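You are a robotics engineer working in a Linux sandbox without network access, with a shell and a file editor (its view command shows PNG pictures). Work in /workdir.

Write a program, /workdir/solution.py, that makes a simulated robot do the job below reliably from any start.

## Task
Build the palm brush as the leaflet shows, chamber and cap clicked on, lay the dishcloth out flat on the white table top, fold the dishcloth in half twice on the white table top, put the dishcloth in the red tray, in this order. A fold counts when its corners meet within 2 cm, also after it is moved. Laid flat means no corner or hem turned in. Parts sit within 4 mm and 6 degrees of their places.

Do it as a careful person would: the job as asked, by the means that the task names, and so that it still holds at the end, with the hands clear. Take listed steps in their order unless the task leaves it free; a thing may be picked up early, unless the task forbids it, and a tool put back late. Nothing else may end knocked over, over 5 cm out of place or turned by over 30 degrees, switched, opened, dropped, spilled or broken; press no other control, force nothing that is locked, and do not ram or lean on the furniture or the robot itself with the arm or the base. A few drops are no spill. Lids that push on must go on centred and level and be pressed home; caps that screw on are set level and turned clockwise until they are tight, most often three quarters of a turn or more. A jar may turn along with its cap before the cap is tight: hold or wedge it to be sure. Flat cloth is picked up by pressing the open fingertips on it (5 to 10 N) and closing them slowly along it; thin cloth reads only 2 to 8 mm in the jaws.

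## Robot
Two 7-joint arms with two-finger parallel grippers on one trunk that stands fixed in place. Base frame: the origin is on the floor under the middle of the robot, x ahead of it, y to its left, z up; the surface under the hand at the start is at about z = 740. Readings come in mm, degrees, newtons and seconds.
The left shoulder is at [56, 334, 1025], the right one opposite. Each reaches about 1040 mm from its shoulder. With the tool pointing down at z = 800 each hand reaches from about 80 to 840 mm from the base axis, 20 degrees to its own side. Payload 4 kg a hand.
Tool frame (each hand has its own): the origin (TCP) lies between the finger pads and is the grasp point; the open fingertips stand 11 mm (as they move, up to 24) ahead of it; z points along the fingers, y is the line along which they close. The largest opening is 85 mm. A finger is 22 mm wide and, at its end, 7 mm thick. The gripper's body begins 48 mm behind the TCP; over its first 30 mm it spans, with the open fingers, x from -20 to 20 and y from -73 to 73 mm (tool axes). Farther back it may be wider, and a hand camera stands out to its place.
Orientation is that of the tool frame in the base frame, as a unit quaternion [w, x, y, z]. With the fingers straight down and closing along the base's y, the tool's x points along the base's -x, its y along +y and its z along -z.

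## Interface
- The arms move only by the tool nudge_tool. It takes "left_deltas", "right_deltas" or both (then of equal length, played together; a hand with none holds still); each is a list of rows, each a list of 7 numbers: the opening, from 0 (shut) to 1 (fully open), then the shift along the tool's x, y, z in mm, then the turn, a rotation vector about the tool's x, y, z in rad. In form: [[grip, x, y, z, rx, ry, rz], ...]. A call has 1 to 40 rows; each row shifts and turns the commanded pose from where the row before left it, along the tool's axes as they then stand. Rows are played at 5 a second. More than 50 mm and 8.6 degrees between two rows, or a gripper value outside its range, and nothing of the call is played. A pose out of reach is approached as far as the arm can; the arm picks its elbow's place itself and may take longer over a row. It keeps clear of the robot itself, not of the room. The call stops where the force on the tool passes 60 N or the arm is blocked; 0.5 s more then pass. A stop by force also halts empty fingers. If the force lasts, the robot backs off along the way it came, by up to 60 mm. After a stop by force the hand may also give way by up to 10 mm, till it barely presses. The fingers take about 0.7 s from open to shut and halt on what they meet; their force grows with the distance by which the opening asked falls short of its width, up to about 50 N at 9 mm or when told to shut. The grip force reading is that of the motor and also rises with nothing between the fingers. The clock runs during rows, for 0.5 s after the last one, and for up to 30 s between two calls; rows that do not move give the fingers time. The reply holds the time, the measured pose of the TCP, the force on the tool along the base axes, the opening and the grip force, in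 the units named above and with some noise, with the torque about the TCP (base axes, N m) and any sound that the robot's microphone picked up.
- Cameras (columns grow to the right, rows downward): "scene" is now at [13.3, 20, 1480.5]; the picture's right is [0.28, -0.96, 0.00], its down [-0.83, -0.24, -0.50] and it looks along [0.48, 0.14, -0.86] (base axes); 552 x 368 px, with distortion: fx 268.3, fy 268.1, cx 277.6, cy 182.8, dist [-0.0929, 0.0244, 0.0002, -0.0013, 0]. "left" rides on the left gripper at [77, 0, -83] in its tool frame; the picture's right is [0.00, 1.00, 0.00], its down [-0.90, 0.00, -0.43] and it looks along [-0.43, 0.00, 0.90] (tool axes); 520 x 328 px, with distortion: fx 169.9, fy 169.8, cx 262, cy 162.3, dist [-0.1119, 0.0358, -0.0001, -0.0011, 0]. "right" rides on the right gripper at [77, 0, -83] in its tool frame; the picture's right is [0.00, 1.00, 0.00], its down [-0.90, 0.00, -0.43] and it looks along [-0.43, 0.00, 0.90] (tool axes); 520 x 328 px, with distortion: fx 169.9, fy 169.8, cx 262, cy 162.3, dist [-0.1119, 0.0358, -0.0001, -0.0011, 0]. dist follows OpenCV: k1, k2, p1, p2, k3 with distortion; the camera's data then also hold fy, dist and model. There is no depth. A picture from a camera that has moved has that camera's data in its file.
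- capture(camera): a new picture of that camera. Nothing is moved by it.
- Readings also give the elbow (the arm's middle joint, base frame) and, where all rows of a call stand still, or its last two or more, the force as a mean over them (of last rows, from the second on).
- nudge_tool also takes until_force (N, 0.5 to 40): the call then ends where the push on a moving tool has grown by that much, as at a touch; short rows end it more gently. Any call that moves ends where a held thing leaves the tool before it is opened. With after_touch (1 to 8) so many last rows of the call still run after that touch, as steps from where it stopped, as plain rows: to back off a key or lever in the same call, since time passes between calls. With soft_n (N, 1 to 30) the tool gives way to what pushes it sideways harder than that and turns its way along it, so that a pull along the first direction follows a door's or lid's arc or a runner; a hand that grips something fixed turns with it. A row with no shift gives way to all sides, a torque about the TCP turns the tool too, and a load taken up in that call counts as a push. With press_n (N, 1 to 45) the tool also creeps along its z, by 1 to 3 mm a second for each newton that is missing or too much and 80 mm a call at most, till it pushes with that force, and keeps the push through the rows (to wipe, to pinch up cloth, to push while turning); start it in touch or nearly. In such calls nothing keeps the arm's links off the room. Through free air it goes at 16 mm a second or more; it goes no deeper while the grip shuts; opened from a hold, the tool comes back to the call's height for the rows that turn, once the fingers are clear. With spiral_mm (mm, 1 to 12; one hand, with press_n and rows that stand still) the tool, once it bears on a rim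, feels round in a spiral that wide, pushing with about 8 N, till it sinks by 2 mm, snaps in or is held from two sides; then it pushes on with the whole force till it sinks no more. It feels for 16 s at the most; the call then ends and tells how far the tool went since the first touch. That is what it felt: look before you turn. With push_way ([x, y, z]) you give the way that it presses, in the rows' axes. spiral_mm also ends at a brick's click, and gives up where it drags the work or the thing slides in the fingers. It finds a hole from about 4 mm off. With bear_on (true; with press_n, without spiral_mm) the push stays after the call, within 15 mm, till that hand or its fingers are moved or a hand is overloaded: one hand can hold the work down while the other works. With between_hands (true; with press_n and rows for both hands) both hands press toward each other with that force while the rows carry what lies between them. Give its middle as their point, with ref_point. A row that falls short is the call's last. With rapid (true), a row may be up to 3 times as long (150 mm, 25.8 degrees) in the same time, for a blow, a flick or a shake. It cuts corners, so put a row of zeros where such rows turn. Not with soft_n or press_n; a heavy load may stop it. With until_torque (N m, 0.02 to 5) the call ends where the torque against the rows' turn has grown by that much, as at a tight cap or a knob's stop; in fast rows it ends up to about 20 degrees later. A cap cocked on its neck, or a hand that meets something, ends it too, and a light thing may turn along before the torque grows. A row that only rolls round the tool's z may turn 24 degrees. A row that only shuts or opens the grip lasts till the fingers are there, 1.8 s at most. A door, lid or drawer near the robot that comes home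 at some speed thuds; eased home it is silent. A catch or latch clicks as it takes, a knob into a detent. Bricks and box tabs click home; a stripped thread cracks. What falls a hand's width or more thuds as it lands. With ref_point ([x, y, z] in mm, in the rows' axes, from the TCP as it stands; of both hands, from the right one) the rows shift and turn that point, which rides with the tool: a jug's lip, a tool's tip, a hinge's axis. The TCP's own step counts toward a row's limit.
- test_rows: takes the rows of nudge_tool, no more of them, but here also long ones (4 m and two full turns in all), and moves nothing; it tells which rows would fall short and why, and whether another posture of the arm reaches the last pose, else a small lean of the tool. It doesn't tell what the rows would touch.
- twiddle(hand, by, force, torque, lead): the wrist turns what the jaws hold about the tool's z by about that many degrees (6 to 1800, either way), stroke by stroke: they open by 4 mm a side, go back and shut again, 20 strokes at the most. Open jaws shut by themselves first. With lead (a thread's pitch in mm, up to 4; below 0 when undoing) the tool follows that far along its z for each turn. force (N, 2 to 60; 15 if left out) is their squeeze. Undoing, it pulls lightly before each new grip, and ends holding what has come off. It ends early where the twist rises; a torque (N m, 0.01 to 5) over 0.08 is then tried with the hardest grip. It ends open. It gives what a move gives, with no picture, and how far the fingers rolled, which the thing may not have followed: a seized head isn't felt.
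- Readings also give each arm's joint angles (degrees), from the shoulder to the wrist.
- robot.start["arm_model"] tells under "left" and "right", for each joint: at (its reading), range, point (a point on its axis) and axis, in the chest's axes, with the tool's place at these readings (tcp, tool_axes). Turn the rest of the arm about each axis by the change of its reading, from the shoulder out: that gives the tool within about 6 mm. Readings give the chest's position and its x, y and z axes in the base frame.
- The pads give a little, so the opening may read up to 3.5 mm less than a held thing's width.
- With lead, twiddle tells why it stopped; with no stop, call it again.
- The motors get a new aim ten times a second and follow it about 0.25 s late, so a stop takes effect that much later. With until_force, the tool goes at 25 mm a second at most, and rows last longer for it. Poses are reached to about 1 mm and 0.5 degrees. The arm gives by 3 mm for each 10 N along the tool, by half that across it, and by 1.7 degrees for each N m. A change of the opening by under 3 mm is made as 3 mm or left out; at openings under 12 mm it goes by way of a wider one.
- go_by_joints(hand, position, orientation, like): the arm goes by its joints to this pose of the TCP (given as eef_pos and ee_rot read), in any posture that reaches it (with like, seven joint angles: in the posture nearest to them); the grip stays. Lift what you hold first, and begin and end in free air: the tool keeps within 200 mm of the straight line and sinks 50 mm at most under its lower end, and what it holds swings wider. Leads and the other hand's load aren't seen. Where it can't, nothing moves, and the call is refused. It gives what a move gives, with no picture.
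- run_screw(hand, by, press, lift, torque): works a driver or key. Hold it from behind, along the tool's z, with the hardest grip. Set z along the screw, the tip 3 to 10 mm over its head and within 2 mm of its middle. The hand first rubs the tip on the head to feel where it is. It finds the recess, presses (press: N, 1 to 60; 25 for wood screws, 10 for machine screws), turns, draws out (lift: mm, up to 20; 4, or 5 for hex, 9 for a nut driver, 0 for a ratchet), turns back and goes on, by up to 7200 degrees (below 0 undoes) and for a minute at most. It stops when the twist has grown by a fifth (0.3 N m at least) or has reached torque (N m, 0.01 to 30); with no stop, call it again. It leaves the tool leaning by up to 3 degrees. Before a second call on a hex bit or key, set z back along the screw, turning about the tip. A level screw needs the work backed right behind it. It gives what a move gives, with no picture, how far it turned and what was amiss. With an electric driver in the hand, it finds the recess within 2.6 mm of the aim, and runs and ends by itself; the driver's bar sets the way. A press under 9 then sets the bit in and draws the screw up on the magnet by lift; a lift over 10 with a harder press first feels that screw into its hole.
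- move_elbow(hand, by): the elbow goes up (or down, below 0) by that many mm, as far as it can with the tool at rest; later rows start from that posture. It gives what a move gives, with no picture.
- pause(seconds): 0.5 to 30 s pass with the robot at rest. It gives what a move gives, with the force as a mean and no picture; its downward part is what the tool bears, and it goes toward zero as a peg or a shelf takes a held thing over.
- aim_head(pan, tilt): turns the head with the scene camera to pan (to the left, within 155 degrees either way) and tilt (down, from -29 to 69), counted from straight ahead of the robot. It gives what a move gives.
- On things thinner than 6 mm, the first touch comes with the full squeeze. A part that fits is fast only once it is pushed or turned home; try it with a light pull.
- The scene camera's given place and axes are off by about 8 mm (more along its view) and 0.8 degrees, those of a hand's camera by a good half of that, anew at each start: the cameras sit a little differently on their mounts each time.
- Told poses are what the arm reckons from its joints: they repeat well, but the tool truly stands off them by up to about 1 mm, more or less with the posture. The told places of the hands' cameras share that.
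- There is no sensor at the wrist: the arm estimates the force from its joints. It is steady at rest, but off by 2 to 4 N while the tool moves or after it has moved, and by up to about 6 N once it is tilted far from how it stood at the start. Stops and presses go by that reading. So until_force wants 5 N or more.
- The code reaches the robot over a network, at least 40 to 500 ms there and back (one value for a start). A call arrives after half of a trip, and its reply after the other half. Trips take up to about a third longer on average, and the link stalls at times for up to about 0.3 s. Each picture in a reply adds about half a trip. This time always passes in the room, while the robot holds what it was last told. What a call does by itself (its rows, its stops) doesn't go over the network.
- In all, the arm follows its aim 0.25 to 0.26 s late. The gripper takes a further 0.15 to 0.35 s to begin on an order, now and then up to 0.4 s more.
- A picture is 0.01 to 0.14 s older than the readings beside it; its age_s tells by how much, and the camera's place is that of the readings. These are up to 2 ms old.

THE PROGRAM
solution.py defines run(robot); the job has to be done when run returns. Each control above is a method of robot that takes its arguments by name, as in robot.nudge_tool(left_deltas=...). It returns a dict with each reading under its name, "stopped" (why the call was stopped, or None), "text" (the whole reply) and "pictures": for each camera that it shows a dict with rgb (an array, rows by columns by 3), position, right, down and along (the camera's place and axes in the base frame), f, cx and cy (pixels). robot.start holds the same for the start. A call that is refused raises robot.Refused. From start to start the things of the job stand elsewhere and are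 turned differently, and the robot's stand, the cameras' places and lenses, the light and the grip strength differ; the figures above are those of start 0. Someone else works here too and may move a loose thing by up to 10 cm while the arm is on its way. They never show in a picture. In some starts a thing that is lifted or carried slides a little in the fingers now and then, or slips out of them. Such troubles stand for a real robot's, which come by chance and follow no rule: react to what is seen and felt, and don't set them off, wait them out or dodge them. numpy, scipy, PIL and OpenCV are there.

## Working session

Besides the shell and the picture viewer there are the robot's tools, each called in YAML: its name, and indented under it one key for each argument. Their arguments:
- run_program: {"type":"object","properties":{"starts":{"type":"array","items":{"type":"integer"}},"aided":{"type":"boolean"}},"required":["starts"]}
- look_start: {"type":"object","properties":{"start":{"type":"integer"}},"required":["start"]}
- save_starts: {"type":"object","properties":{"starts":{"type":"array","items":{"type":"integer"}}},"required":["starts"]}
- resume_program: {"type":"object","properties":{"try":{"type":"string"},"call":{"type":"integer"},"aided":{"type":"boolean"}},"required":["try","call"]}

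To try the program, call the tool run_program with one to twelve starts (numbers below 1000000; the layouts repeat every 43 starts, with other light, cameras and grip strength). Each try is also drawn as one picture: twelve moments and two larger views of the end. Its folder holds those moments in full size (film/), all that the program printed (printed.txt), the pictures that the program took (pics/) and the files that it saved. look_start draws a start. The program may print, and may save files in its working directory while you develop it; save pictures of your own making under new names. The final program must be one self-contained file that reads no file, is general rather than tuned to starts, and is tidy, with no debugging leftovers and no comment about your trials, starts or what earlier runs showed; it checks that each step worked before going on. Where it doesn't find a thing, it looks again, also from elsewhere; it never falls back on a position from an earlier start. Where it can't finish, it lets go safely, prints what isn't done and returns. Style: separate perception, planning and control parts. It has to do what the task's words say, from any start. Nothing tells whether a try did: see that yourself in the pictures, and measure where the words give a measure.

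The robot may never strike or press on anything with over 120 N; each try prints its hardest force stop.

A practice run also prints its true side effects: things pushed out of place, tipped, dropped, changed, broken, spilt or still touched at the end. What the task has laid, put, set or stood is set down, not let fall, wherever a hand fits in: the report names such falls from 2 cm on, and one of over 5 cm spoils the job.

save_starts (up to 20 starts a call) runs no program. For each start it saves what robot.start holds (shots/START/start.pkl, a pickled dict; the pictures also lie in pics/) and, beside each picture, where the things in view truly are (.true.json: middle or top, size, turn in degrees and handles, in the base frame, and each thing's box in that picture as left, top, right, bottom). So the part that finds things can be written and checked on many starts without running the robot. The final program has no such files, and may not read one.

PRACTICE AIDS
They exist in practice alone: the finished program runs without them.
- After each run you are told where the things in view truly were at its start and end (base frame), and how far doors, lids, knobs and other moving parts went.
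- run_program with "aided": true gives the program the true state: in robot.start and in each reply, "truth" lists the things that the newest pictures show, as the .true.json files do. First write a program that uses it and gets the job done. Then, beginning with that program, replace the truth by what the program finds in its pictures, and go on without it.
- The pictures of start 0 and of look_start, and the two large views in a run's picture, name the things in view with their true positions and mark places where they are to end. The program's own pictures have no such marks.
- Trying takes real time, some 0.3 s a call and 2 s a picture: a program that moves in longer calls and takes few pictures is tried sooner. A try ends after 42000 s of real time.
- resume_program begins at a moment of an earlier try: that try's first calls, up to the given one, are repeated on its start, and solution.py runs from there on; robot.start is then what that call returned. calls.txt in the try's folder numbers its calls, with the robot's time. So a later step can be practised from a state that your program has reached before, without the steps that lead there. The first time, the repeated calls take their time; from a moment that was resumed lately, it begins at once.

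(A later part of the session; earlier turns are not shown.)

run_program:
  starts: [16,29,36,31]
  aided: true

```text
start 16: the program crashed; ended at 165 s after 94 calls; force stops 0; side effects: none; picture: runs/066_start16/film.png
truly, at the start (base frame, mm): drip dish middle [572.0, 68.0, 756.0], turned -90.0 degrees; drain grid middle [645.0, 156.0, 748.0], turned 85.0 degrees; bristle head middle [679.0, 0.0, 758.0], turned 30.0 degrees; soap chamber middle [669.0, 234.0, 759.0], turned 22.0 degrees; push cap middle [504.0, -42.0, 750.0], turned -47.0 degrees; dishcloth middle [583.0, -246.0, 760.0], its own corners [[555.0, -193.0, 741.0], [529.0, -290.0, 741.0], [643.0, -319.0, 741.0], [662.0, -128.0, 741.0]], 34% lying open; white table top top [610.0, 200.0, 740.0], turned 90.0 degrees; set tray top [364.0, 125.0, 744.0], turned -86.0 degrees; sandal soap middle [455.0, 365.0, 749.0], turned -81.0 degrees; rose soap middle [370.0, 365.0, 749.0], turned -95.0 degrees; red tray middle [364.0, 125.0, 754.0], turned -86.0 degrees; sampler box right back ear middle [511.0, 464.0, 741.0], turned to 0.0 degrees (shut 90.0, open 0.0); sampler box right side middle [422.0, 464.0, 741.0], turned to -0.0 degrees (shut 90.0, open 0.0); sampler box right lid wing middle [598.0, 475.0, 741.0], turned to 0.0 degrees (shut 90.0, open 0.0); sampler box right front ear middle [332.0, 464.0, 741.0], turned to -0.0 degrees (shut 90.0, open 0.0); brush leaflet middle [871.0, 61.0, 873.0], turned -88.0 degrees
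truly, at the end (base frame, mm): drip dish middle [572.0, 68.0, 756.0], turned -90.0 degrees; drain grid middle [645.0, 156.0, 748.0], turned 85.0 degrees; bristle head middle [679.0, 0.0, 758.0], turned 30.0 degrees; soap chamber middle [669.0, 234.0, 759.0], turned 22.0 degrees; push cap middle [504.0, -42.0, 750.0], turned -47.0 degrees; dishcloth middle [583.0, -246.0, 760.0], its own corners [[555.0, -193.0, 741.0], [529.0, -290.0, 741.0], [643.0, -319.0, 741.0], [662.0, -128.0, 741.0]], 34% lying open; white table top top [610.0, 200.0, 740.0], turned 90.0 degrees; set tray top [364.0, 125.0, 744.0], turned -86.0 degrees; brush leaflet middle [871.0, 61.0, 873.0], turned -88.0 degrees; red tray middle [364.0, 125.0, 754.0], turned -86.0 degrees; sweeper cover middle [580.0, -630.0, 757.0], turned -90.0 degrees; dust pan middle [705.0, -630.0, 756.0], turned -90.0 degrees; dust pan middle [775.0, -630.0, 756.0], turned -90.0 degrees
truly, parts that move: sampler box right back ear turns from 90 (shut) to 0 (open) degrees: 0 at the start, 0 to 0 on the way, 0 at the end; sampler box right side turns from 90 (shut) to 0 (open) degrees: -0 at the start, -0 to -0 on the way, -0 at the end; sampler box right lid wing turns from 90 (shut) to 0 (open) degrees: 0 at the start, 0 to 0 on the way, 0 at the end; sampler box right front ear turns from 90 (shut) to 0 (open) degrees: -0 at the start, -0 to -0 on the way, -0 at the end; sampler box front wall turns from 90 (shut) to 0 (open) degrees: -0 at the start, -0 to -0 on the way, -0 at the end; sampler box left side turns from 90 (shut) to 0 (open) degrees: -0 at the start, -0 to -0 on the way, -0 at the end; sampler box wall top turns from 90 (shut) to 0 (open) degrees: -0 at the start, -0 to -0 on the way, -0 at the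 end; sampler box left front ear turns from 90 (shut) to 0 (open) degrees: -0 at the start, -0 to -0 on the way, -0 at the end
Traceback (most recent call last):
  File "solution.py", line 1538, in work
    step(cloth)
    ~~~~^^^^^^^
  File "solution.py", line 1586, in slide
    self.hands.slide("right", reaching("right", pose), goal - cloth.centre)
    ~~~~~~~~~~~~~~~~^^^^^^^^^^^^^^^^^^^^^^^^^^^^^^^^^^^^^^^^^^^^^^^^^^^^^^^
  File "solution.py", line 1290, in slide
    arms.move({hand: pose}, step=12.0, within=40.0)
    ~~~~~~~~~^^^^^^^^^^^^^^^^^^^^^^^^^^^^^^^^^^^^^^
  File "solution.py", line 1121, in move
    raise Trouble(f"a move ended early ({reason})")
<run_path>.Trouble: a move ended early (out of reach)

During handling of the above exception, another exception occurred:

Traceback (most recent call last):
  File "solution.py", line 1743, in run
    cloth_run(robot)
    ~~~~~~~~~^^^^^^^
  File "solution.py", line 1737, in cloth_run
    try: F.work()
         ~~~~~~^^
  File "solution.py", line 1541, in work
    self.let_go()
    ~~~~~~~~~~~^^
  File "solution.py", line 1658, in let_go
    arms.set_width(free, 35)
    ~~~~~~~~~~~~~~^^^^^^^^^^
  File "solution.py", line 1171, in set_width
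    self.move({hand: self.pose(hand).opened(width) for hand in hands})
    ~~~~~~~~~^^^^^^^^^^^^^^^^^^^^^^^^^^^^^^^^^^^^^^^^^^^^^^^^^^^^^^^^^
  File "solution.py", line 1121, in move
    raise Trouble(f"a move ended early ({reason})")
<run_path>.Trouble: a move ended early (stopped in row 1 (left hand): the arm was blocked (hand on the other arm); the commanded pose is now the measured one)

start 29: the program crashed; ended at 268 s after 186 calls; force stops 0; side effects: none; picture: runs/066_start29/film.png
truly, at the start (base frame, mm): drip dish middle [519.0, 78.0, 756.0], turned -76.0 degrees; drain grid middle [657.0, 192.0, 748.0], turned 64.0 degrees; bristle head middle [525.0, 211.0, 758.0], turned -78.0 degrees; soap chamber middle [697.0, 296.0, 759.0], turned -105.0 degrees; push cap middle [663.0, 17.0, 750.0], turned 42.0 degrees; dishcloth middle [545.0, -290.0, 758.0], its own corners [[470.0, -266.0, 741.0], [529.0, -352.0, 741.0], [639.0, -289.0, 745.0], [550.0, -158.0, 741.0]], 29% lying open; white table top top [610.0, 150.0, 740.0], turned 90.0 degrees; set tray top [341.0, 113.0, 744.0], turned -96.0 degrees; sandal soap middle [455.0, 315.0, 749.0], turned -81.0 degrees; rose soap middle [370.0, 315.0, 749.0], turned -95.0 degrees; sampler box right side middle [422.0, 414.0, 741.0], turned to -0.0 degrees (shut 90.0, open 0.0); sampler box right back ear middle [511.0, 414.0, 741.0], turned to 0.0 degrees (shut 90.0, open 0.0); sampler box right front ear middle [332.0, 414.0, 741.0], turned to -0.0 degrees (shut 90.0, open 0.0); sampler box right lid wing middle [598.0, 425.0, 741.0], turned to 0.0 degrees (shut 90.0, open 0.0); red tray middle [341.0, 113.0, 754.0], turned -96.0 degrees; sampler box middle [422.0, 520.0, 741.0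], turned -90.0 degrees
truly, at the end (base frame, mm): drip dish middle [519.0, 78.0, 756.0], turned -76.0 degrees; drain grid middle [657.0, 192.0, 748.0], turned 64.0 degrees; bristle head middle [525.0, 211.0, 758.0], turned -78.0 degrees; soap chamber middle [697.0, 296.0, 759.0], turned -105.0 degrees; push cap middle [663.0, 17.0, 750.0], turned 42.0 degrees; dishcloth middle [545.0, -290.0, 758.0], its own corners [[470.0, -266.0, 741.0], [529.0, -352.0, 741.0], [639.0, -289.0, 745.0], [550.0, -158.0, 741.0]], 29% lying open; white table top top [610.0, 150.0, 740.0], turned 90.0 degrees; set tray top [341.0, 113.0, 744.0], turned -96.0 degrees; red tray middle [341.0, 113.0, 754.0], turned -96.0 degrees; brush leaflet middle [873.0, -41.0, 873.0], turned -85.0 degrees; sweeper cover middle [580.0, -680.0, 757.0], turned -90.0 degrees; dust pan middle [705.0, -680.0, 756.0], turned -90.0 degrees; sandal soap middle [455.0, 315.0, 749.0], turned -81.0 degrees; dust pan middle [775.0, -680.0, 756.0], turned -90.0 degrees
truly, parts that move: sampler box right side turns from 90 (shut) to 0 (open) degrees: -0 at the start, -0 to -0 on the way, -0 at the end; sampler box right back ear turns from 90 (shut) to 0 (open) degrees: 0 at the start, 0 to 0 on the way, 0 at the end; sampler box right front ear turns from 90 (shut) to 0 (open) degrees: -0 at the start, -0 to -0 on the way, -0 at the end; sampler box right lid wing turns from 90 (shut) to 0 (open) degrees: 0 at the start, 0 to 0 on the way, 0 at the end; sampler box left side turns from 90 (shut) to 0 (open) degrees: -0 at the start, -0 to -0 on the way, -0 at the end; sampler box left front ear turns from 90 (shut) to 0 (open) degrees: -0 at the start, -0 to -0 on the way, -0 at the end; sampler box front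 wall turns from 90 (shut) to 0 (open) degrees: -0 at the start, -0 to -0 on the way, -0 at the end; sampler box wall top turns from 90 (shut) to 0 (open) degrees: -0 at the start, -0 to -0 on the way, -0 at the end
Traceback (most recent call last):
  File "solution.py", line 1538, in work
    step(cloth)
    ~~~~^^^^^^^
  File "solution.py", line 1586, in slide
    self.hands.slide("right", reaching("right", pose), goal - cloth.centre)
    ~~~~~~~~~~~~~~~~^^^^^^^^^^^^^^^^^^^^^^^^^^^^^^^^^^^^^^^^^^^^^^^^^^^^^^^
  File "solution.py", line 1290, in slide
    arms.move({hand: pose}, step=12.0, within=40.0)
    ~~~~~~~~~^^^^^^^^^^^^^^^^^^^^^^^^^^^^^^^^^^^^^^
  File "solution.py", line 1121, in move
    raise Trouble(f"a move ended early ({reason})")
<run_path>.Trouble: a move ended early (out of reach)

During handling of the above exception, another exception occurred:

Traceback (most recent call last):
  File "solution.py", line 1743, in run
    cloth_run(robot)
    ~~~~~~~~~^^^^^^^
  File "solution.py", line 1737, in cloth_run
    try: F.work()
         ~~~~~~^^
  File "solution.py", line 1541, in work
    self.let_go()
    ~~~~~~~~~~~^^
  File "solution.py", line 1658, in let_go
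    arms.set_width(free, 35)
    ~~~~~~~~~~~~~~^^^^^^^^^^
  File "solution.py", line 1171, in set_width
    self.move({hand: self.pose(hand).opened(width) for hand in hands})
    ~~~~~~~~~^^^^^^^^^^^^^^^^^^^^^^^^^^^^^^^^^^^^^^^^^^^^^^^^^^^^^^^^^
  File "solution.py", line 1121, in move
    raise Trouble(f"a move ended early ({reason})")
<run_path>.Trouble: a move ended early (stopped in row 1 (left hand): the arm was blocked (hand on the other arm); the commanded pose is now the measured one)

start 36: the program ran to its end; ended at 292 s after 130 calls; force stops 0; side effects: none; picture: runs/066_start36/film.png
truly, at the start (base frame, mm): drip dish middle [550.0, -3.0, 756.0], turned -112.0 degrees; drain grid middle [558.0, 276.0, 748.0], turned 143.0 degrees; bristle head middle [702.0, -67.0, 758.0], turned -53.0 degrees; soap chamber middle [605.0, 177.0, 759.0], turned -60.0 degrees; push cap middle [722.0, 135.0, 750.0], turned -124.0 degrees; dishcloth middle [583.0, -299.0, 758.0], its own corners [[531.0, -246.0, 741.0], [541.0, -351.0, 741.0], [665.0, -371.0, 741.0], [682.0, -178.0, 741.0]], 39% lying open; white table top top [610.0, 150.0, 740.0], turned 90.0 degrees; set tray top [342.0, 11.0, 744.0], turned -92.0 degrees; sandal soap middle [455.0, 315.0, 749.0], turned -81.0 degrees; rose soap middle [370.0, 315.0, 749.0], turned -95.0 degrees; sampler box right back ear middle [511.0, 414.0, 741.0], turned to 0.0 degrees (shut 90.0, open 0.0); red tray middle [342.0, 11.0, 754.0], turned -92.0 degrees; sampler box right side middle [422.0, 414.0, 741.0], turned to -0.0 degrees (shut 90.0, open 0.0); sampler box right lid wing middle [598.0, 425.0, 741.0], turned to 0.0 degrees (shut 90.0, open 0.0); sampler box right front ear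 middle [332.0, 414.0, 741.0], turned to -0.0 degrees (shut 90.0, open 0.0); brush leaflet middle [885.0, -17.0, 873.0], turned -82.0 degrees
truly, at the end (base frame, mm): drip dish middle [550.0, -3.0, 756.0], turned -112.0 degrees; drain grid middle [558.0, 276.0, 748.0], turned 143.0 degrees; bristle head middle [702.0, -67.0, 758.0], turned -53.0 degrees; soap chamber middle [605.0, 177.0, 759.0], turned -60.0 degrees; push cap middle [722.0, 135.0, 750.0], turned -124.0 degrees; dishcloth middle [355.0, 4.0, 748.0], its own corners [[424.0, -73.0, 752.0], [427.0, -63.0, 747.0], [422.0, -59.0, 745.0], [399.0, -74.0, 747.0]], 28% lying open; white table top top [610.0, 150.0, 740.0], turned 90.0 degrees; set tray top [342.0, 11.0, 744.0], turned -92.0 degrees; sampler box left side middle [422.0, 626.0, 741.0], turned to -0.0 degrees (shut 90.0, open 0.0); sampler box left front ear middle [332.0, 626.0, 741.0], turned to -0.0 degrees (shut 90.0, open 0.0); sampler box middle [422.0, 520.0, 741.0], turned -90.0 degrees; sampler box front wall middle [333.0, 520.0, 741.0], turned to -0.0 degrees (shut 90.0, open 0.0); neem soap middle [415.0, 725.0, 749.0], turned -88.0 degrees; sampler box wall top middle [305.0, 520.0, 741.0], turned to -0.0 degrees (shut 90.0, open 0.0); lemon soap middle [330.0, 725.0, 749.0], turned -102.0 degrees; sampler box left back ear middle [511.0, 626.0, 741.0], turned to 0.0 degrees (shut 90.0, open 0.0)
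truly, parts that move: sampler box right back ear turns from 90 (shut) to 0 (open) degrees: 0 at the start, 0 to 0 on the way, 0 at the end; sampler box right side turns from 90 (shut) to 0 (open) degrees: -0 at the start, -0 to -0 on the way, -0 at the end; sampler box right lid wing turns from 90 (shut) to 0 (open) degrees: 0 at the start, 0 to 0 on the way, 0 at the end; sampler box right front ear turns from 90 (shut) to 0 (open) degrees: -0 at the start, -0 to -0 on the way, -0 at the end; sampler box left side turns from 90 (shut) to 0 (open) degrees: -0 at the start, -0 to -0 on the way, -0 at the end; sampler box left front ear turns from 90 (shut) to 0 (open) degrees: -0 at the start, -0 to -0 on the way, -0 at the end; sampler box front wall turns from 90 (shut) to 0 (open) degrees: -0 at the start, -0 to -0 on the way, -0 at the end; sampler box wall top turns from 90 (shut) to 0 (open) degrees: -0 at the start, -0 to -0 on the way, -0 at the end

start 31: the program crashed; ended at 207 s after 124 calls; force stops 0; side effects: none; picture: runs/066_start31/film.png
truly, at the start (base frame, mm): drip dish middle [587.0, 86.0, 756.0], turned 0.0 degrees; drain grid middle [577.0, 191.0, 748.0], turned -119.0 degrees; bristle head middle [696.0, 87.0, 758.0], turned 53.0 degrees; soap chamber middle [610.0, -13.0, 759.0], turned -144.0 degrees; push cap middle [447.0, 219.0, 750.0], turned -142.0 degrees; dishcloth middle [566.0, -274.0, 759.0], its own corners [[537.0, -261.0, 741.0], [533.0, -343.0, 741.0], [664.0, -354.0, 741.0], [664.0, -174.0, 741.0]], 30% lying open; white table top top [610.0, 150.0, 740.0], turned 90.0 degrees; set tray top [406.0, 50.0, 744.0], turned -94.0 degrees; sandal soap middle [455.0, 315.0, 749.0], turned -81.0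 degrees; rose soap middle [370.0, 315.0, 749.0], turned -95.0 degrees; sampler box right back ear middle [511.0, 414.0, 741.0], turned to 0.0 degrees (shut 90.0, open 0.0); sampler box right side middle [422.0, 414.0, 741.0], turned to -0.0 degrees (shut 90.0, open 0.0); sampler box right lid wing middle [598.0, 425.0, 741.0], turned to 0.0 degrees (shut 90.0, open 0.0); red tray middle [406.0, 50.0, 754.0], turned -94.0 degrees; sampler box right front ear middle [332.0, 414.0, 741.0], turned to -0.0 degrees (shut 90.0, open 0.0); sampler box back wall middle [511.0, 520.0, 741.0], turned to -0.0 degrees (shut 90.0, open 0.0)
truly, at the end (base frame, mm): drip dish middle [587.0, 86.0, 756.0], turned 0.0 degrees; drain grid middle [577.0, 191.0, 748.0], turned -119.0 degrees; bristle head middle [696.0, 87.0, 758.0], turned 53.0 degrees; soap chamber middle [610.0, -13.0, 759.0], turned -144.0 degrees; push cap middle [447.0, 219.0, 750.0], turned -142.0 degrees; dishcloth middle [566.0, -274.0, 759.0], its own corners [[537.0, -261.0, 741.0], [533.0, -343.0, 741.0], [664.0, -354.0, 741.0], [664.0, -174.0, 741.0]], 30% lying open; white table top top [610.0, 150.0, 740.0], turned 90.0 degrees; set tray top [406.0, 50.0, 744.0], turned -94.0 degrees; red tray middle [406.0, 50.0, 754.0], turned -94.0 degrees; brush leaflet middle [899.0, 64.0, 873.0], turned -86.0 degrees; sweeper cover middle [580.0, -680.0, 757.0], turned -90.0 degrees; dust pan middle [705.0, -680.0, 756.0], turned -90.0 degrees; dust pan middle [775.0, -680.0, 756.0], turned -90.0 degrees; sandal soap middle [455.0, 315.0, 749.0], turned -81.0 degrees
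truly, parts that move: sampler box right back ear turns from 90 (shut) to 0 (open) degrees: 0 at the start, 0 to 0 on the way, 0 at the end; sampler box right side turns from 90 (shut) to 0 (open) degrees: -0 at the start, -0 to -0 on the way, -0 at the end; sampler box right lid wing turns from 90 (shut) to 0 (open) degrees: 0 at the start, 0 to 0 on the way, 0 at the end; sampler box right front ear turns from 90 (shut) to 0 (open) degrees: -0 at the start, -0 to -0 on the way, -0 at the end; sampler box back wall turns from 90 (shut) to 0 (open) degrees: -0 at the start, -0 to -0 on the way, -0 at the end; sampler box left side turns from 90 (shut) to 0 (open) degrees: -0 at the start, -0 to -0 on the way, -0 at the end; sampler box left front ear turns from 90 (shut) to 0 (open) degrees: -0 at the start, -0 to -0 on the way, -0 at the end; sampler box front wall turns from 90 (shut) to 0 (open) degrees: -0 at the start, -0 to -0 on the way, -0 at the end
Traceback (most recent call last):
  File "solution.py", line 1538, in work
    step(cloth)
    ~~~~^^^^^^^
  File "solution.py", line 1586, in slide
    self.hands.slide("right", reaching("right", pose), goal - cloth.centre)
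    ~~~~~~~~~~~~~~~~^^^^^^^^^^^^^^^^^^^^^^^^^^^^^^^^^^^^^^^^^^^^^^^^^^^^^^^
  File "solution.py", line 1290, in slide
    arms.move({hand: pose}, step=12.0, within=40.0)
    ~~~~~~~~~^^^^^^^^^^^^^^^^^^^^^^^^^^^^^^^^^^^^^^
  File "solution.py", line 1121, in move
    raise Trouble(f"a move ended early ({reason})")
<run_path>.Trouble: a move ended early (out of reach)

During handling of the above exception, another exception occurred:

Traceback (most recent call last):
  File "solution.py", line 1743, in run
    cloth_run(robot)
    ~~~~~~~~~^^^^^^^
  File "solution.py", line 1737, in cloth_run
    try: F.work()
         ~~~~~~^^
  File "solution.py", line 1541, in work
    self.let_go()
    ~~~~~~~~~~~^^
  File "solution.py", line 1658, in let_go
    arms.set_width(free, 35)
    ~~~~~~~~~~~~~~^^^^^^^^^^
  File "solution.py", line 1171, in set_width
    self.move({hand: self.pose(hand).opened(width) for hand in hands})
    ~~~~~~~~~^^^^^^^^^^^^^^^^^^^^^^^^^^^^^^^^^^^^^^^^^^^^^^^^^^^^^^^^^
  File "solution.py", line 1121, in move
    raise Trouble(f"a move ended early ({reason})")
<run_path>.Trouble: a move ended early (stopped in row 1 (left hand): the arm was blocked (hand on the other arm); the commanded pose is now the measured one)
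```

```bash
cd /workdir && for d in runs/066*; do echo == $d; grep -v "span\|by joints" $d/log.txt | cut -c1-200; tail -3 $d/printed.txt | cut -c1-200; done
```

```text
== runs/066_start16
61 c28 v15 SEEN open 0.34 top 63 at [583, -246] sides [125, 100, 117, 191] z [1, 1, 1, 1]
61 c28 v15    area 0.342 sides [164, 163, 143, 158] cuts [4, 6, 7, 2] -> slide
66 c30 v15   ! ['right hand out of reach, approached as far as the arm can: row 3 (row 3: the arm would meet the other arm; short by 11.0 mm and 1.0 degrees)']
66 c30 v15 dishcloth: a move ended early (out of reach)
68 c31 v15   ! ['stopped in row 1 (left hand): the arm was blocked (hand on the other arm); the commanded pose is now the measured one']
72 c35 v17 SEEN open 0.34 top 63 at [583, -246] sides [125, 100, 117, 191] z [1, 1, 1, 1]
72 c35 v17    area 0.341 sides [164, 166, 140, 160] cuts [6, 7, 9, 2] -> slide
77 c37 v17   ! ['right hand out of reach, approached as far as the arm can: row 3 (row 3: the arm would meet the other arm; short by 9.0 mm and 0.0 degrees)']
77 c37 v17 dishcloth: a move ended early (out of reach)
79 c38 v17   ! ['stopped in row 1 (left hand): the arm was blocked (hand on the other arm); the commanded pose is now the measured one']
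83 c42 v19 SEEN open 0.34 top 63 at [583, -246] sides [125, 100, 117, 191] z [1, 1, 1, 1]
83 c42 v19    area 0.341 sides [165, 166, 138, 160] cuts [5, 8, 9, 1] -> slide
88 c44 v19   ! ['right hand out of reach, approached as far as the arm can: row 3 (row 3: the arm would meet the other arm; short by 10.0 mm and 1.0 degrees)']
88 c44 v19 dishcloth: a move ended early (out of reach)
90 c45 v19   ! ['stopped in row 1 (left hand): the arm was blocked (hand on the other arm); the commanded pose is now the measured one']
93 c49 v21 SEEN open 0.34 top 63 at [583, -246] sides [125, 100, 117, 191] z [1, 1, 1, 1]
93 c49 v21    area 0.340 sides [165, 166, 138, 160] cuts [5, 8, 9, 1] -> slide
98 c51 v21   ! ['right hand out of reach, approached as far as the arm can: row 3 (row 3: the arm would meet the other arm; short by 10.0 mm and 1.0 degrees)']
98 c51 v21 dishcloth: a move ended early (out of reach)
100 c52 v21   ! ['stopped in row 1 (left hand): the arm was blocked (hand on the other arm); the commanded pose is now the measured one']
104 c56 v23 SEEN open 0.34 top 63 at [583, -246] sides [125, 100, 117, 191] z [1, 1, 1, 1]
104 c56 v23    area 0.341 sides [165, 165, 140, 160] cuts [6, 7, 10, 1] -> slide
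109 c58 v23   ! ['right hand out of reach, approached as far as the arm can: row 3 (row 3: the arm would meet the other arm; short by 8.0 mm and 0.0 degrees)']
109 c58 v23 dishcloth: a move ended early (out of reach)
111 c59 v23   ! ['stopped in row 1 (left hand): the arm was blocked (hand on the other arm); the commanded pose is now the measured one']
115 c63 v25 SEEN open 0.34 top 63 at [583, -246] sides [125, 100, 117, 191] z [1, 1, 1, 1]
115 c63 v25    area 0.340 sides [164, 166, 138, 160] cuts [5, 8, 9, 1] -> slide
120 c65 v25   ! ['right hand out of reach, approached as far as the arm can: row 3 (row 3: the arm would meet the other arm; short by 7.0 mm and 0.0 degrees)']
120 c65 v25 dishcloth: a move ended early (out of reach)
122 c66 v25   ! ['stopped in row 1 (left hand): the arm was blocked (hand on the other arm); the commanded pose is now the measured one']
126 c70 v27 SEEN open 0.34 top 63 at [583, -246] sides [125, 100, 117, 191] z [1, 1, 1, 1]
126 c70 v27    area 0.341 sides [165, 166, 139, 160] cuts [5, 8, 9, 2] -> slide
131 c72 v27   ! ['right hand out of reach, approached as far as the arm can: row 3 (row 3: the arm would meet the other arm; short by 8.0 mm and 0.0 degrees)']
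131 c72 v27 dishcloth: a move ended early (out of reach)
133 c73 v27   ! ['stopped in row 1 (left hand): the arm was blocked (hand on the other arm); the commanded pose is now the measured one']
136 c77 v29 SEEN open 0.34 top 63 at [583, -246] sides [125, 100, 117, 191] z [1, 1, 1, 1]
136 c77 v29    area 0.341 sides [165, 167, 139, 160] cuts [5, 8, 8, 1] -> slide
141 c79 v29   ! ['right hand out of reach, approached as far as the arm can: row 3 (row 3: the arm would meet the other arm; short by 7.0 mm and 0.0 degrees)']
141 c79 v29 dishcloth: a move ended early (out of reach)
143 c80 v29   ! ['stopped in row 1 (left hand): the arm was blocked (hand on the other arm); the commanded pose is now the measured one']
147 c84 v31 SEEN open 0.34 top 63 at [583, -246] sides [125, 100, 117, 191] z [1, 1, 1, 1]
147 c84 v31    area 0.341 sides [165, 165, 142, 158] cuts [5, 7, 10, 2] -> slide
152 c86 v31   ! ['right hand out of reach, approached as far as the arm can: row 3 (row 3: the arm would meet the other arm; short by 7.0 mm and 0.0 degrees)']
152 c86 v31 dishcloth: a move ended early (out of reach)
154 c87 v31   ! ['stopped in row 1 (left hand): the arm was blocked (hand on the other arm); the commanded pose is now the measured one']
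158 c91 v33 SEEN open 0.34 top 63 at [583, -246] sides [125, 100, 117, 191] z [1, 1, 1, 1]
158 c91 v33    area 0.341 sides [165, 167, 139, 160] cuts [6, 8, 9, 1] -> slide
163 c93 v33   ! ['right hand out of reach, approached as far as the arm can: row 3 (row 3: the arm would meet the other arm; short by 8.0 mm and 0.0 degrees)']
163 c93 v33 dishcloth: a move ended early (out of reach)
165 c94 v33   ! ['stopped in row 1 (left hand): the arm was blocked (hand on the other arm); the commanded pose is now the measured one']
  File "solution.py", line 1121, in move
    raise Trouble(f"a move ended early ({reason})")
<run_path>.Trouble: a move ended early (stopped in row 1 (left hand): the arm was blocked (hand on the other arm); the commanded pose is now the measured one)
== runs/066_start29
59 c29 v15 SEEN open 0.29 top 57 at [545, -290] sides [134, 104, 126, 158] z [1, 1, 5, 1]
59 c29 v15    area 0.274 sides [130, 159, 164, 121] cuts [1, 2, 18, 2] -> slide
64 c31 v15   ! ['right hand out of reach, approached as far as the arm can: row 3 (row 3: the arm would meet the other arm; short by 6.0 mm and 0.0 degrees)', 'stopped in row 4 (left hand): the arm wa
64 c31 v15 dishcloth: a move ended early (stopped in row 4 (left hand): the arm was blocked (hand on the other arm); the commanded pose is now the measured one)
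68 c36 v17 SEEN open 0.29 top 57 at [545, -290] sides [134, 104, 126, 158] z [1, 1, 5, 1]
68 c36 v17    area 0.274 sides [130, 164, 163, 121] cuts [1, 1, 18, 1] -> slide
72 c38 v17   ! ['right hand out of reach, approached as far as the arm can: row 3 (row 3: the arm would meet the other arm; short by 8.0 mm and 0.0 degrees)']
72 c38 v17 dishcloth: a move ended early (out of reach)
74 c39 v17   ! ['stopped in row 1 (left hand): the arm was blocked (hand on the other arm); the commanded pose is now the measured one']
78 c43 v19 SEEN open 0.29 top 57 at [545, -290] sides [134, 104, 126, 158] z [1, 1, 5, 1]
78 c43 v19    area 0.274 sides [130, 160, 163, 121] cuts [0, 2, 18, 2] -> slide
82 c45 v19   ! ['right hand out of reach, approached as far as the arm can: row 3 (row 3: the arm would meet the other arm; short by 4.0 mm and 0.0 degrees)', 'stopped in row 4 (left hand): the arm wa
82 c45 v19 dishcloth: a move ended early (stopped in row 4 (left hand): the arm was blocked (hand on the other arm); the commanded pose is now the measured one)
87 c50 v21 SEEN open 0.29 top 57 at [545, -290] sides [134, 104, 126, 158] z [1, 1, 5, 1]
87 c50 v21    area 0.273 sides [130, 162, 162, 120] cuts [1, 2, 17, 1] -> slide
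91 c52 v21   ! ['right hand out of reach, approached as far as the arm can: row 3 (row 3: the arm would meet the other arm; short by 8.0 mm and 0.0 degrees)']
91 c52 v21 dishcloth: a move ended early (out of reach)
93 c53 v21   ! ['stopped in row 1 (left hand): the arm was blocked (hand on the other arm); the commanded pose is now the measured one']
96 c57 v23 SEEN open 0.29 top 57 at [545, -290] sides [134, 104, 126, 158] z [1, 1, 5, 1]
96 c57 v23    area 0.273 sides [130, 162, 163, 121] cuts [0, 2, 17, 2] -> slide
100 c59 v23   ! ['right hand out of reach, approached as far as the arm can: row 3 (row 3: the arm would meet the other arm; short by 6.0 mm and 0.0 degrees)']
100 c59 v23 dishcloth: a move ended early (out of reach)
105 c64 v25 SEEN open 0.29 top 57 at [545, -290] sides [134, 104, 126, 158] z [1, 1, 5, 1]
105 c64 v25    area 0.275 sides [130, 164, 164, 121] cuts [1, 1, 18, 1] -> slide
110 c66 v25   ! ['right hand out of reach, approached as far as the arm can: row 3 (row 3: the arm would meet the other arm; short by 6.0 mm and 0.0 degrees)', 'stopped in row 4 (left hand): the arm w
110 c66 v25 dishcloth: a move ended early (stopped in row 4 (left hand): the arm was blocked (hand on the other arm); the commanded pose is now the measured one)
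115 c71 v27 SEEN open 0.29 top 57 at [545, -290] sides [134, 104, 126, 158] z [1, 1, 5, 1]
115 c71 v27    area 0.274 sides [130, 160, 163, 120] cuts [1, 2, 18, 1] -> slide
119 c73 v27   ! ['right hand out of reach, approached as far as the arm can: row 3 (row 3: the arm would meet the other arm; short by 6.0 mm and 0.0 degrees)']
119 c73 v27 dishcloth: a move ended early (out of reach)
120 c74 v27   ! ['stopped in row 1 (left hand): the arm was blocked (hand on the other arm); the commanded pose is now the measured one']
123 c78 v29 SEEN open 0.29 top 57 at [545, -290] sides [134, 104, 126, 158] z [1, 1, 5, 1]
123 c78 v29    area 0.274 sides [129, 163, 163, 120] cuts [1, 1, 17, 1] -> slide
127 c80 v29   ! ['right hand out of reach, approached as far as the arm can: row 3 (row 3: the arm would meet the other arm; short by 8.0 mm and 0.0 degrees)']
127 c80 v29 dishcloth: a move ended early (out of reach)
129 c81 v29   ! ['stopped in row 1 (left hand): the arm was blocked (hand on the other arm); the commanded pose is now the measured one']
132 c85 v31 SEEN open 0.29 top 57 at [545, -290] sides [134, 104, 126, 158] z [1, 1, 5, 1]
132 c85 v31    area 0.273 sides [130, 162, 163, 120] cuts [1, 2, 17, 1] -> slide
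136 c87 v31   ! ['right hand out of reach, approached as far as the arm can: row 3 (row 3: the arm would meet the other arm; short by 8.0 mm and 0.0 degrees)']
136 c87 v31 dishcloth: a move ended early (out of reach)
138 c88 v31   ! ['stopped in row 1 (left hand): the arm was blocked (hand on the other arm); the commanded pose is now the measured one']
142 c92 v33 SEEN open 0.29 top 57 at [545, -290] sides [134, 104, 126, 158] z [1, 1, 5, 1]
142 c92 v33    area 0.275 sides [131, 163, 163, 121] cuts [1, 1, 18, 2] -> slide
146 c94 v33   ! ['right hand out of reach, approached as far as the arm can: row 3 (row 3: the arm would meet the other arm; short by 10.0 mm and 1.0 degrees)']
146 c94 v33 dishcloth: a move ended early (out of reach)
148 c95 v33   ! ['stopped in row 1 (left hand): the arm was blocked (hand on the other arm); the commanded pose is now the measured one']
151 c99 v35 SEEN open 0.29 top 57 at [545, -290] sides [134, 104, 126, 158] z [1, 1, 5, 1]
151 c99 v35    area 0.275 sides [130, 163, 163, 122] cuts [0, 2, 18, 1] -> slide
155 c101 v35   ! ['right hand out of reach, approached as far as the arm can: row 3 (row 3: the arm would meet the other arm; short by 7.0 mm and 0.0 degrees)']
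155 c101 v35 dishcloth: a move ended early (out of reach)
157 c102 v35   ! ['stopped in row 1 (left hand): the arm was blocked (hand on the other arm); the commanded pose is now the measured one']
160 c106 v37 SEEN open 0.29 top 57 at [545, -290] sides [134, 104, 126, 158] z [1, 1, 5, 1]
160 c106 v37    area 0.274 sides [130, 160, 163, 121] cuts [1, 2, 16, 0] -> slide
164 c108 v37   ! ['right hand out of reach, approached as far as the arm can: row 3 (row 3: the arm would meet the other arm; short by 8.0 mm and 0.0 degrees)']
164 c108 v37 dishcloth: a move ended early (out of reach)
166 c109 v37   ! ['stopped in row 1 (left hand): the arm was blocked (hand on the other arm); the commanded pose is now the measured one']
169 c113 v39 SEEN open 0.29 top 57 at [545, -290] sides [134, 104, 126, 158] z [1, 1, 5, 1]
169 c113 v39    area 0.274 sides [131, 163, 163, 120] cuts [1, 1, 18, 1] -> slide
173 c115 v39   ! ['right hand out of reach, approached as far as the arm can: row 3 (row 3: the arm would meet the other arm; short by 7.0 mm and 0.0 degrees)']
173 c115 v39 dishcloth: a move ended early (out of reach)
175 c116 v39   ! ['stopped in row 1 (left hand): the arm was blocked (hand on the other arm); the commanded pose is now the measured one']
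179 c120 v41 SEEN open 0.29 top 57 at [545, -290] sides [134, 104, 126, 158] z [1, 1, 5, 1]
179 c120 v41    area 0.275 sides [130, 164, 164, 121] cuts [1, 1, 18, 2] -> slide
183 c122 v41   ! ['right hand out of reach, approached as far as the arm can: row 3 (row 3: the arm would meet the other arm; short by 7.0 mm and 0.0 degrees)']
183 c122 v41 dishcloth: a move ended early (out of reach)
185 c123 v41   ! ['stopped in row 1 (left hand): the arm was blocked (hand on the other arm); the commanded pose is now the measured one']
188 c127 v43 SEEN open 0.29 top 57 at [545, -290] sides [134, 104, 126, 158] z [1, 1, 5, 1]
188 c127 v43    area 0.273 sides [130, 161, 162, 120] cuts [1, 2, 17, 0] -> slide
192 c129 v43   ! ['right hand out of reach, approached as far as the arm can: row 3 (row 3: the arm would meet the other arm; short by 10.0 mm and 1.0 degrees)']
192 c129 v43 dishcloth: a move ended early (out of reach)
194 c130 v43   ! ['stopped in row 1 (left hand): the arm was blocked (hand on the other arm); the commanded pose is now the measured one']
198 c134 v45 SEEN open 0.29 top 57 at [545, -290] sides [134, 104, 126, 158] z [1, 1, 5, 1]
198 c134 v45    area 0.274 sides [130, 163, 163, 121] cuts [1, 1, 18, 1] -> slide
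202 c136 v45   ! ['right hand out of reach, approached as far as the arm can: row 3 (row 3: the arm would meet the other arm; short by 8.0 mm and 0.0 degrees)']
202 c136 v45 dishcloth: a move ended early (out of reach)
204 c137 v45   ! ['stopped in row 1 (left hand): the arm was blocked (hand on the other arm); the commanded pose is now the measured one']
207 c141 v47 SEEN open 0.29 top 57 at [545, -290] sides [134, 104, 126, 158] z [1, 1, 5, 1]
207 c141 v47    area 0.273 sides [130, 163, 162, 120] cuts [1, 1, 18, 1] -> slide
211 c143 v47   ! ['right hand out of reach, approached as far as the arm can: row 3 (row 3: the arm would meet the other arm; short by 8.0 mm and 0.0 degrees)']
211 c143 v47 dishcloth: a move ended early (out of reach)
213 c144 v47   ! ['stopped in row 1 (left hand): the arm was blocked (hand on the other arm); the commanded pose is now the measured one']
216 c148 v49 SEEN open 0.29 top 57 at [545, -290] sides [134, 104, 126, 158] z [1, 1, 5, 1]
216 c148 v49    area 0.274 sides [129, 161, 163, 122] cuts [0, 2, 17, 2] -> slide
220 c150 v49   ! ['right hand out of reach, approached as far as the arm can: row 3 (row 3: the arm would meet the other arm; short by 7.0 mm and 0.0 degrees)']
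220 c150 v49 dishcloth: a move ended early (out of reach)
222 c151 v49   ! ['stopped in row 1 (left hand): the arm was blocked (hand on the other arm); the commanded pose is now the measured one']
225 c155 v51 SEEN open 0.29 top 57 at [545, -290] sides [134, 104, 126, 158] z [1, 1, 5, 1]
225 c155 v51    area 0.274 sides [130, 164, 164, 121] cuts [1, 1, 18, 1] -> slide
229 c157 v51   ! ['right hand out of reach, approached as far as the arm can: row 3 (row 3: the arm would meet the other arm; short by 9.0 mm and 0.0 degrees)']
229 c157 v51 dishcloth: a move ended early (out of reach)
231 c158 v51   ! ['stopped in row 1 (left hand): the arm was blocked (hand on the other arm); the commanded pose is now the measured one']
234 c162 v53 SEEN open 0.29 top 57 at [545, -290] sides [134, 104, 126, 158] z [1, 1, 5, 1]
234 c162 v53    area 0.274 sides [131, 163, 163, 120] cuts [1, 1, 18, 2] -> slide
238 c164 v53   ! ['right hand out of reach, approached as far as the arm can: row 3 (row 3: the arm would meet the other arm; short by 7.0 mm and 0.0 degrees)']
238 c164 v53 dishcloth: a move ended early (out of reach)
240 c165 v53   ! ['stopped in row 1 (left hand): the arm was blocked (hand on the other arm); the commanded pose is now the measured one']
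244 c169 v55 SEEN open 0.29 top 57 at [545, -290] sides [134, 104, 126, 158] z [1, 1, 5, 1]
244 c169 v55    area 0.274 sides [130, 160, 163, 120] cuts [1, 2, 18, 1] -> slide
248 c171 v55   ! ['right hand out of reach, approached as far as the arm can: row 3 (row 3: the arm would meet the other arm; short by 7.0 mm and 0.0 degrees)']
248 c171 v55 dishcloth: a move ended early (out of reach)
250 c172 v55   ! ['stopped in row 1 (left hand): the arm was blocked (hand on the other arm); the commanded pose is now the measured one']
253 c176 v57 SEEN open 0.29 top 57 at [545, -290] sides [134, 104, 126, 158] z [1, 1, 5, 1]
253 c176 v57    area 0.273 sides [130, 163, 163, 120] cuts [1, 1, 17, 1] -> slide
257 c178 v57   ! ['right hand out of reach, approached as far as the arm can: row 3 (row 3: the arm would meet the other arm; short by 8.0 mm and 1.0 degrees)']
257 c178 v57 dishcloth: a move ended early (out of reach)
259 c179 v57   ! ['stopped in row 1 (left hand): the arm was blocked (hand on the other arm); the commanded pose is now the measured one']
262 c183 v59 SEEN open 0.29 top 57 at [545, -290] sides [134, 104, 126, 158] z [1, 1, 5, 1]
262 c183 v59    area 0.273 sides [130, 162, 162, 120] cuts [1, 1, 17, 2] -> slide
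267 c185 v59   ! ['right hand out of reach, approached as far as the arm can: row 3 (row 3: the arm would meet the other arm; short by 7.0 mm and 0.0 degrees)']
267 c185 v59 dishcloth: a move ended early (out of reach)
268 c186 v59   ! ['stopped in row 1 (left hand): the arm was blocked (hand on the other arm); the commanded pose is now the measured one']
  File "solution.py", line 1121, in move
    raise Trouble(f"a move ended early ({reason})")
<run_path>.Trouble: a move ended early (stopped in row 1 (left hand): the arm was blocked (hand on the other arm); the commanded pose is now the measured one)
== runs/066_start31
66 c30 v15 SEEN open 0.3 top 58 at [566, -274] sides [153, 82, 131, 180] z [1, 1, 1, 1]
66 c30 v15    area 0.299 sides [137, 181, 120, 109] cuts [4, 3, 4, 1] -> slide
70 c32 v15   ! ['right hand out of reach, approached as far as the arm can: row 3 (row 3: the arm would meet the other arm; short by 6.0 mm and 0.0 degrees)', 'stopped in row 4 (left hand): the arm wa
70 c32 v15 dishcloth: a move ended early (stopped in row 4 (left hand): the arm was blocked (hand on the other arm); the commanded pose is now the measured one)
76 c37 v17 SEEN open 0.3 top 58 at [566, -274] sides [153, 82, 131, 180] z [1, 1, 1, 1]
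76 c37 v17    area 0.297 sides [139, 186, 119, 106] cuts [5, 2, 3, 1] -> slide
80 c39 v17   ! ['right hand out of reach, approached as far as the arm can: row 3 (row 3: the arm would meet the other arm; short by 6.0 mm and 0.0 degrees)']
80 c39 v17 dishcloth: a move ended early (out of reach)
82 c40 v17   ! ['stopped in row 1 (left hand): the arm was blocked (hand on the other arm); the commanded pose is now the measured one']
86 c44 v19 SEEN open 0.3 top 58 at [566, -274] sides [153, 82, 131, 180] z [1, 1, 1, 1]
86 c44 v19    area 0.299 sides [133, 186, 120, 109] cuts [1, 2, 4, 1] -> slide
91 c46 v19   ! ['right hand out of reach, approached as far as the arm can: row 3 (row 3: the arm would meet the other arm; short by 6.0 mm and 0.0 degrees)', 'stopped in row 4 (left hand): the arm wa
91 c46 v19 dishcloth: a move ended early (stopped in row 4 (left hand): the arm was blocked (hand on the other arm); the commanded pose is now the measured one)
96 c51 v21 SEEN open 0.3 top 58 at [566, -274] sides [153, 82, 131, 180] z [1, 1, 1, 1]
96 c51 v21    area 0.297 sides [134, 184, 119, 109] cuts [2, 3, 3, 1] -> slide
100 c53 v21   ! ['right hand out of reach, approached as far as the arm can: row 3 (row 3: the arm would meet the other arm; short by 9.0 mm and 0.0 degrees)']
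100 c53 v21 dishcloth: a move ended early (out of reach)
102 c54 v21   ! ['stopped in row 1 (left hand): the arm was blocked (hand on the other arm); the commanded pose is now the measured one']
106 c58 v23 SEEN open 0.3 top 58 at [566, -274] sides [153, 82, 131, 180] z [1, 1, 1, 1]
106 c58 v23    area 0.298 sides [136, 187, 119, 108] cuts [3, 2, 4, 1] -> slide
111 c60 v23   ! ['right hand out of reach, approached as far as the arm can: row 3 (row 3: the arm would meet the other arm; short by 8.0 mm and 0.0 degrees)']
111 c60 v23 dishcloth: a move ended early (out of reach)
113 c61 v23   ! ['stopped in row 1 (left hand): the arm was blocked (hand on the other arm); the commanded pose is now the measured one']
116 c65 v25 SEEN open 0.3 top 58 at [566, -274] sides [153, 82, 131, 180] z [1, 1, 1, 1]
116 c65 v25    area 0.299 sides [133, 185, 120, 109] cuts [1, 2, 3, 1] -> slide
121 c67 v25   ! ['right hand out of reach, approached as far as the arm can: row 3 (row 3: the arm would meet the other arm; short by 8.0 mm and 0.0 degrees)']
121 c67 v25 dishcloth: a move ended early (out of reach)
123 c68 v25   ! ['stopped in row 1 (left hand): the arm was blocked (hand on the other arm); the commanded pose is now the measured one']
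127 c72 v27 SEEN open 0.3 top 58 at [566, -274] sides [153, 82, 131, 180] z [1, 1, 1, 1]
127 c72 v27    area 0.299 sides [133, 186, 120, 109] cuts [1, 2, 4, 1] -> slide
131 c74 v27   ! ['right hand out of reach, approached as far as the arm can: row 3 (row 3: the arm would meet the other arm; short by 8.0 mm and 0.0 degrees)']
131 c74 v27 dishcloth: a move ended early (out of reach)
134 c75 v27   ! ['stopped in row 1 (left hand): the arm was blocked (hand on the other arm); the commanded pose is now the measured one']
138 c79 v29 SEEN open 0.3 top 58 at [566, -274] sides [153, 82, 131, 180] z [1, 1, 1, 1]
138 c79 v29    area 0.297 sides [139, 186, 119, 106] cuts [5, 3, 4, 1] -> slide
142 c81 v29   ! ['right hand out of reach, approached as far as the arm can: row 3 (row 3: the arm would meet the other arm; short by 10.0 mm and 1.0 degrees)']
142 c81 v29 dishcloth: a move ended early (out of reach)
144 c82 v29   ! ['stopped in row 1 (left hand): the arm was blocked (hand on the other arm); the commanded pose is now the measured one']
149 c86 v31 SEEN open 0.3 top 58 at [566, -274] sides [153, 82, 131, 180] z [1, 1, 1, 1]
149 c86 v31    area 0.298 sides [133, 187, 120, 109] cuts [1, 2, 4, 1] -> slide
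153 c88 v31   ! ['right hand out of reach, approached as far as the arm can: row 3 (row 3: the arm would meet the other arm; short by 7.0 mm and 0.0 degrees)']
153 c88 v31 dishcloth: a move ended early (out of reach)
155 c89 v31   ! ['stopped in row 1 (left hand): the arm was blocked (hand on the other arm); the commanded pose is now the measured one']
159 c93 v33 SEEN open 0.3 top 58 at [566, -274] sides [153, 82, 131, 180] z [1, 1, 1, 1]
159 c93 v33    area 0.298 sides [136, 186, 119, 109] cuts [3, 3, 4, 1] -> slide
164 c95 v33   ! ['right hand out of reach, approached as far as the arm can: row 3 (row 3: the arm would meet the other arm; short by 10.0 mm and 1.0 degrees)']
164 c95 v33 dishcloth: a move ended early (out of reach)
166 c96 v33   ! ['stopped in row 1 (left hand): the arm was blocked (hand on the other arm); the commanded pose is now the measured one']
170 c100 v35 SEEN open 0.3 top 58 at [566, -274] sides [153, 82, 131, 180] z [1, 1, 1, 1]
170 c100 v35    area 0.298 sides [129, 185, 121, 109] cuts [1, 5, 4, 1] -> slide
174 c102 v35   ! ['right hand out of reach, approached as far as the arm can: row 3 (row 3: the arm would meet the other arm; short by 8.0 mm and 0.0 degrees)']
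174 c102 v35 dishcloth: a move ended early (out of reach)
176 c103 v35   ! ['stopped in row 1 (left hand): the arm was blocked (hand on the other arm); the commanded pose is now the measured one']
180 c107 v37 SEEN open 0.3 top 58 at [566, -274] sides [153, 82, 131, 180] z [1, 1, 1, 1]
180 c107 v37    area 0.297 sides [138, 187, 119, 107] cuts [5, 3, 4, 1] -> slide
184 c109 v37   ! ['right hand out of reach, approached as far as the arm can: row 3 (row 3: the arm would meet the other arm; short by 10.0 mm and 1.0 degrees)']
184 c109 v37 dishcloth: a move ended early (out of reach)
186 c110 v37   ! ['stopped in row 1 (left hand): the arm was blocked (hand on the other arm); the commanded pose is now the measured one']
190 c114 v39 SEEN open 0.3 top 58 at [566, -274] sides [153, 82, 131, 180] z [1, 1, 1, 1]
190 c114 v39    area 0.299 sides [134, 187, 120, 109] cuts [1, 2, 3, 1] -> slide
194 c116 v39   ! ['right hand out of reach, approached as far as the arm can: row 3 (row 3: the arm would meet the other arm; short by 8.0 mm and 0.0 degrees)']
194 c116 v39 dishcloth: a move ended early (out of reach)
196 c117 v39   ! ['stopped in row 1 (left hand): the arm was blocked (hand on the other arm); the commanded pose is now the measured one']
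200 c121 v41 SEEN open 0.3 top 58 at [566, -274] sides [153, 82, 131, 180] z [1, 1, 1, 1]
200 c121 v41    area 0.299 sides [133, 186, 121, 109] cuts [1, 3, 4, 1] -> slide
204 c123 v41   ! ['right hand out of reach, approached as far as the arm can: row 3 (row 3: the arm would meet the other arm; short by 9.0 mm and 0.0 degrees)']
204 c123 v41 dishcloth: a move ended early (out of reach)
206 c124 v41   ! ['stopped in row 1 (left hand): the arm was blocked (hand on the other arm); the commanded pose is now the measured one']
  File "solution.py", line 1121, in move
    raise Trouble(f"a move ended early ({reason})")
<run_path>.Trouble: a move ended early (stopped in row 1 (left hand): the arm was blocked (hand on the other arm); the commanded pose is now the measured one)
== runs/066_start36
54 c28 v15 SEEN open 0.39 top 60 at [583, -299] sides [165, 105, 125, 193] z [1, 1, 1, 1]
54 c28 v15    area 0.399 sides [163, 229, 142, 162] cuts [3, 3, 1, 1] -> slide
57 c29 v15   ! ['stopped in row 7 (left hand): the arm was blocked (hand on the other arm); the commanded pose is now the measured one']
57 c29 v15 dishcloth: a move ended early (stopped in row 7 (left hand): the arm was blocked (hand on the other arm); the commanded pose is now the measured one)
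61 c34 v17 SEEN open 0.39 top 60 at [583, -299] sides [165, 105, 125, 193] z [1, 1, 1, 1]
61 c34 v17    area 0.397 sides [162, 220, 146, 159] cuts [3, 2, 8, 0] -> slide
65 c36 v17   ! ['right hand out of reach, approached as far as the arm can: row 4 (row 4: the arm would meet the other arm; short by 11.0 mm and 1.0 degrees)', 'stopped in row 5 (left hand): the arm w
72 c41 v19 SEEN open 0.46 top 54 at [484, -304] sides [161, 122, 144, 255] z [2, 1, 1, 1]
72 c41 v19    area 0.456 sides [201, 242, 180, 119] cuts [1, 7, 10, 2] -> spread
95 c45 v19   pinch | l c3 [-3, 3, 3] w2.1 f49 l7 | r c2 [-1, 0, 1] w1.2 f49 l2
115 c55 v19   lay_down | l c3 [-3, 3, 4] w2.1 f49 l1 | r c2 [-1, 0, 0] w1.2 f49 l0
121 c60 v21 SEEN open 0.99 top 13 at [479, -263] sides [288, 294, 289, 281] z [1, 1, 6, 1]
121 c60 v21    area 0.992 sides [298, 298, 294, 293] cuts [1, 15, 8, 1] -> spread
137 c64 v21   pinch | l c3 [-1, 2, -1] w1.6 f49 l5 | r c2 [5, 4, 10] w1.6 f49 l3
156 c74 v21   lay_down | l c3 [-1, 1, 0] w1.6 f48 l2 | r c2 [4, 4, 10] w1.6 f48 l0
163 c79 v23 SEEN open 0.98 top 12 at [482, -285] sides [285, 294, 288, 276] z [1, 1, 12, 1]
163 c79 v23    area 0.988 sides [298, 295, 292, 296] cuts [6, 9, 9, 1] -> fold_once
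167 c83 v25    moved 3.0049525794200322
183 c86 v25   pinch | l w2.1 f49 l0 | r w2.3 f49 l0
194 c89 v25   lay_down | l w2.3 f48 l25 | r w2.3 f49 l25
202 c94 v27 SEEN open 0.51 top 12 at [431, -243] gaps [-15, 2, -1] [1, -3, 11]
202 c94 v27    area 0.499 sides [147, 302, 146, 302] cuts [9, 8, 1, 4] -> fold_again
210 c98 v29    moved 4.868002170039421
217 c101 v29   pinch | l w3.2 f49 l4 | r w80.0 f0 l0
225 c105 v29   ! ['stopped in row 1 (right hand): the held thing left the tool; the commanded pose is now the measured one']
232 c107 v29   clamp | l w3.2 f49 l4 | r w5.3 f10 l0
244 c110 v29   lay_down | l w2.8 f49 l48 | r w4.8 f8 l44
254 c115 v31 SEEN open 0.28 top 21 at [574, -236] SPREAD 23 [[2, 12], [-12, 9], [-20, 7]]
254 c115 v31    area 0.258 sides [158, 154, 146, 148] cuts [6, 14, 2, 4] -> put_in_tray
262 c119 v33    moved 4.867367441316763
267 c121 v33   clamp | l w2.8 f49 l11 | r w3.2 f49 l10
280 c124 v33   lay_down | l w2.8 f49 l12 | r w3.2 f48 l12
288 c129 v35 SEEN open 0.28 top 24 at [355, 4] SPREAD 30 [[3, 10], [-2, 14], [-25, -1]]
288 c129 v35    area 0.256 sides [160, 153, 140, 159] cuts [15, 11, 4, 0] -> None
```

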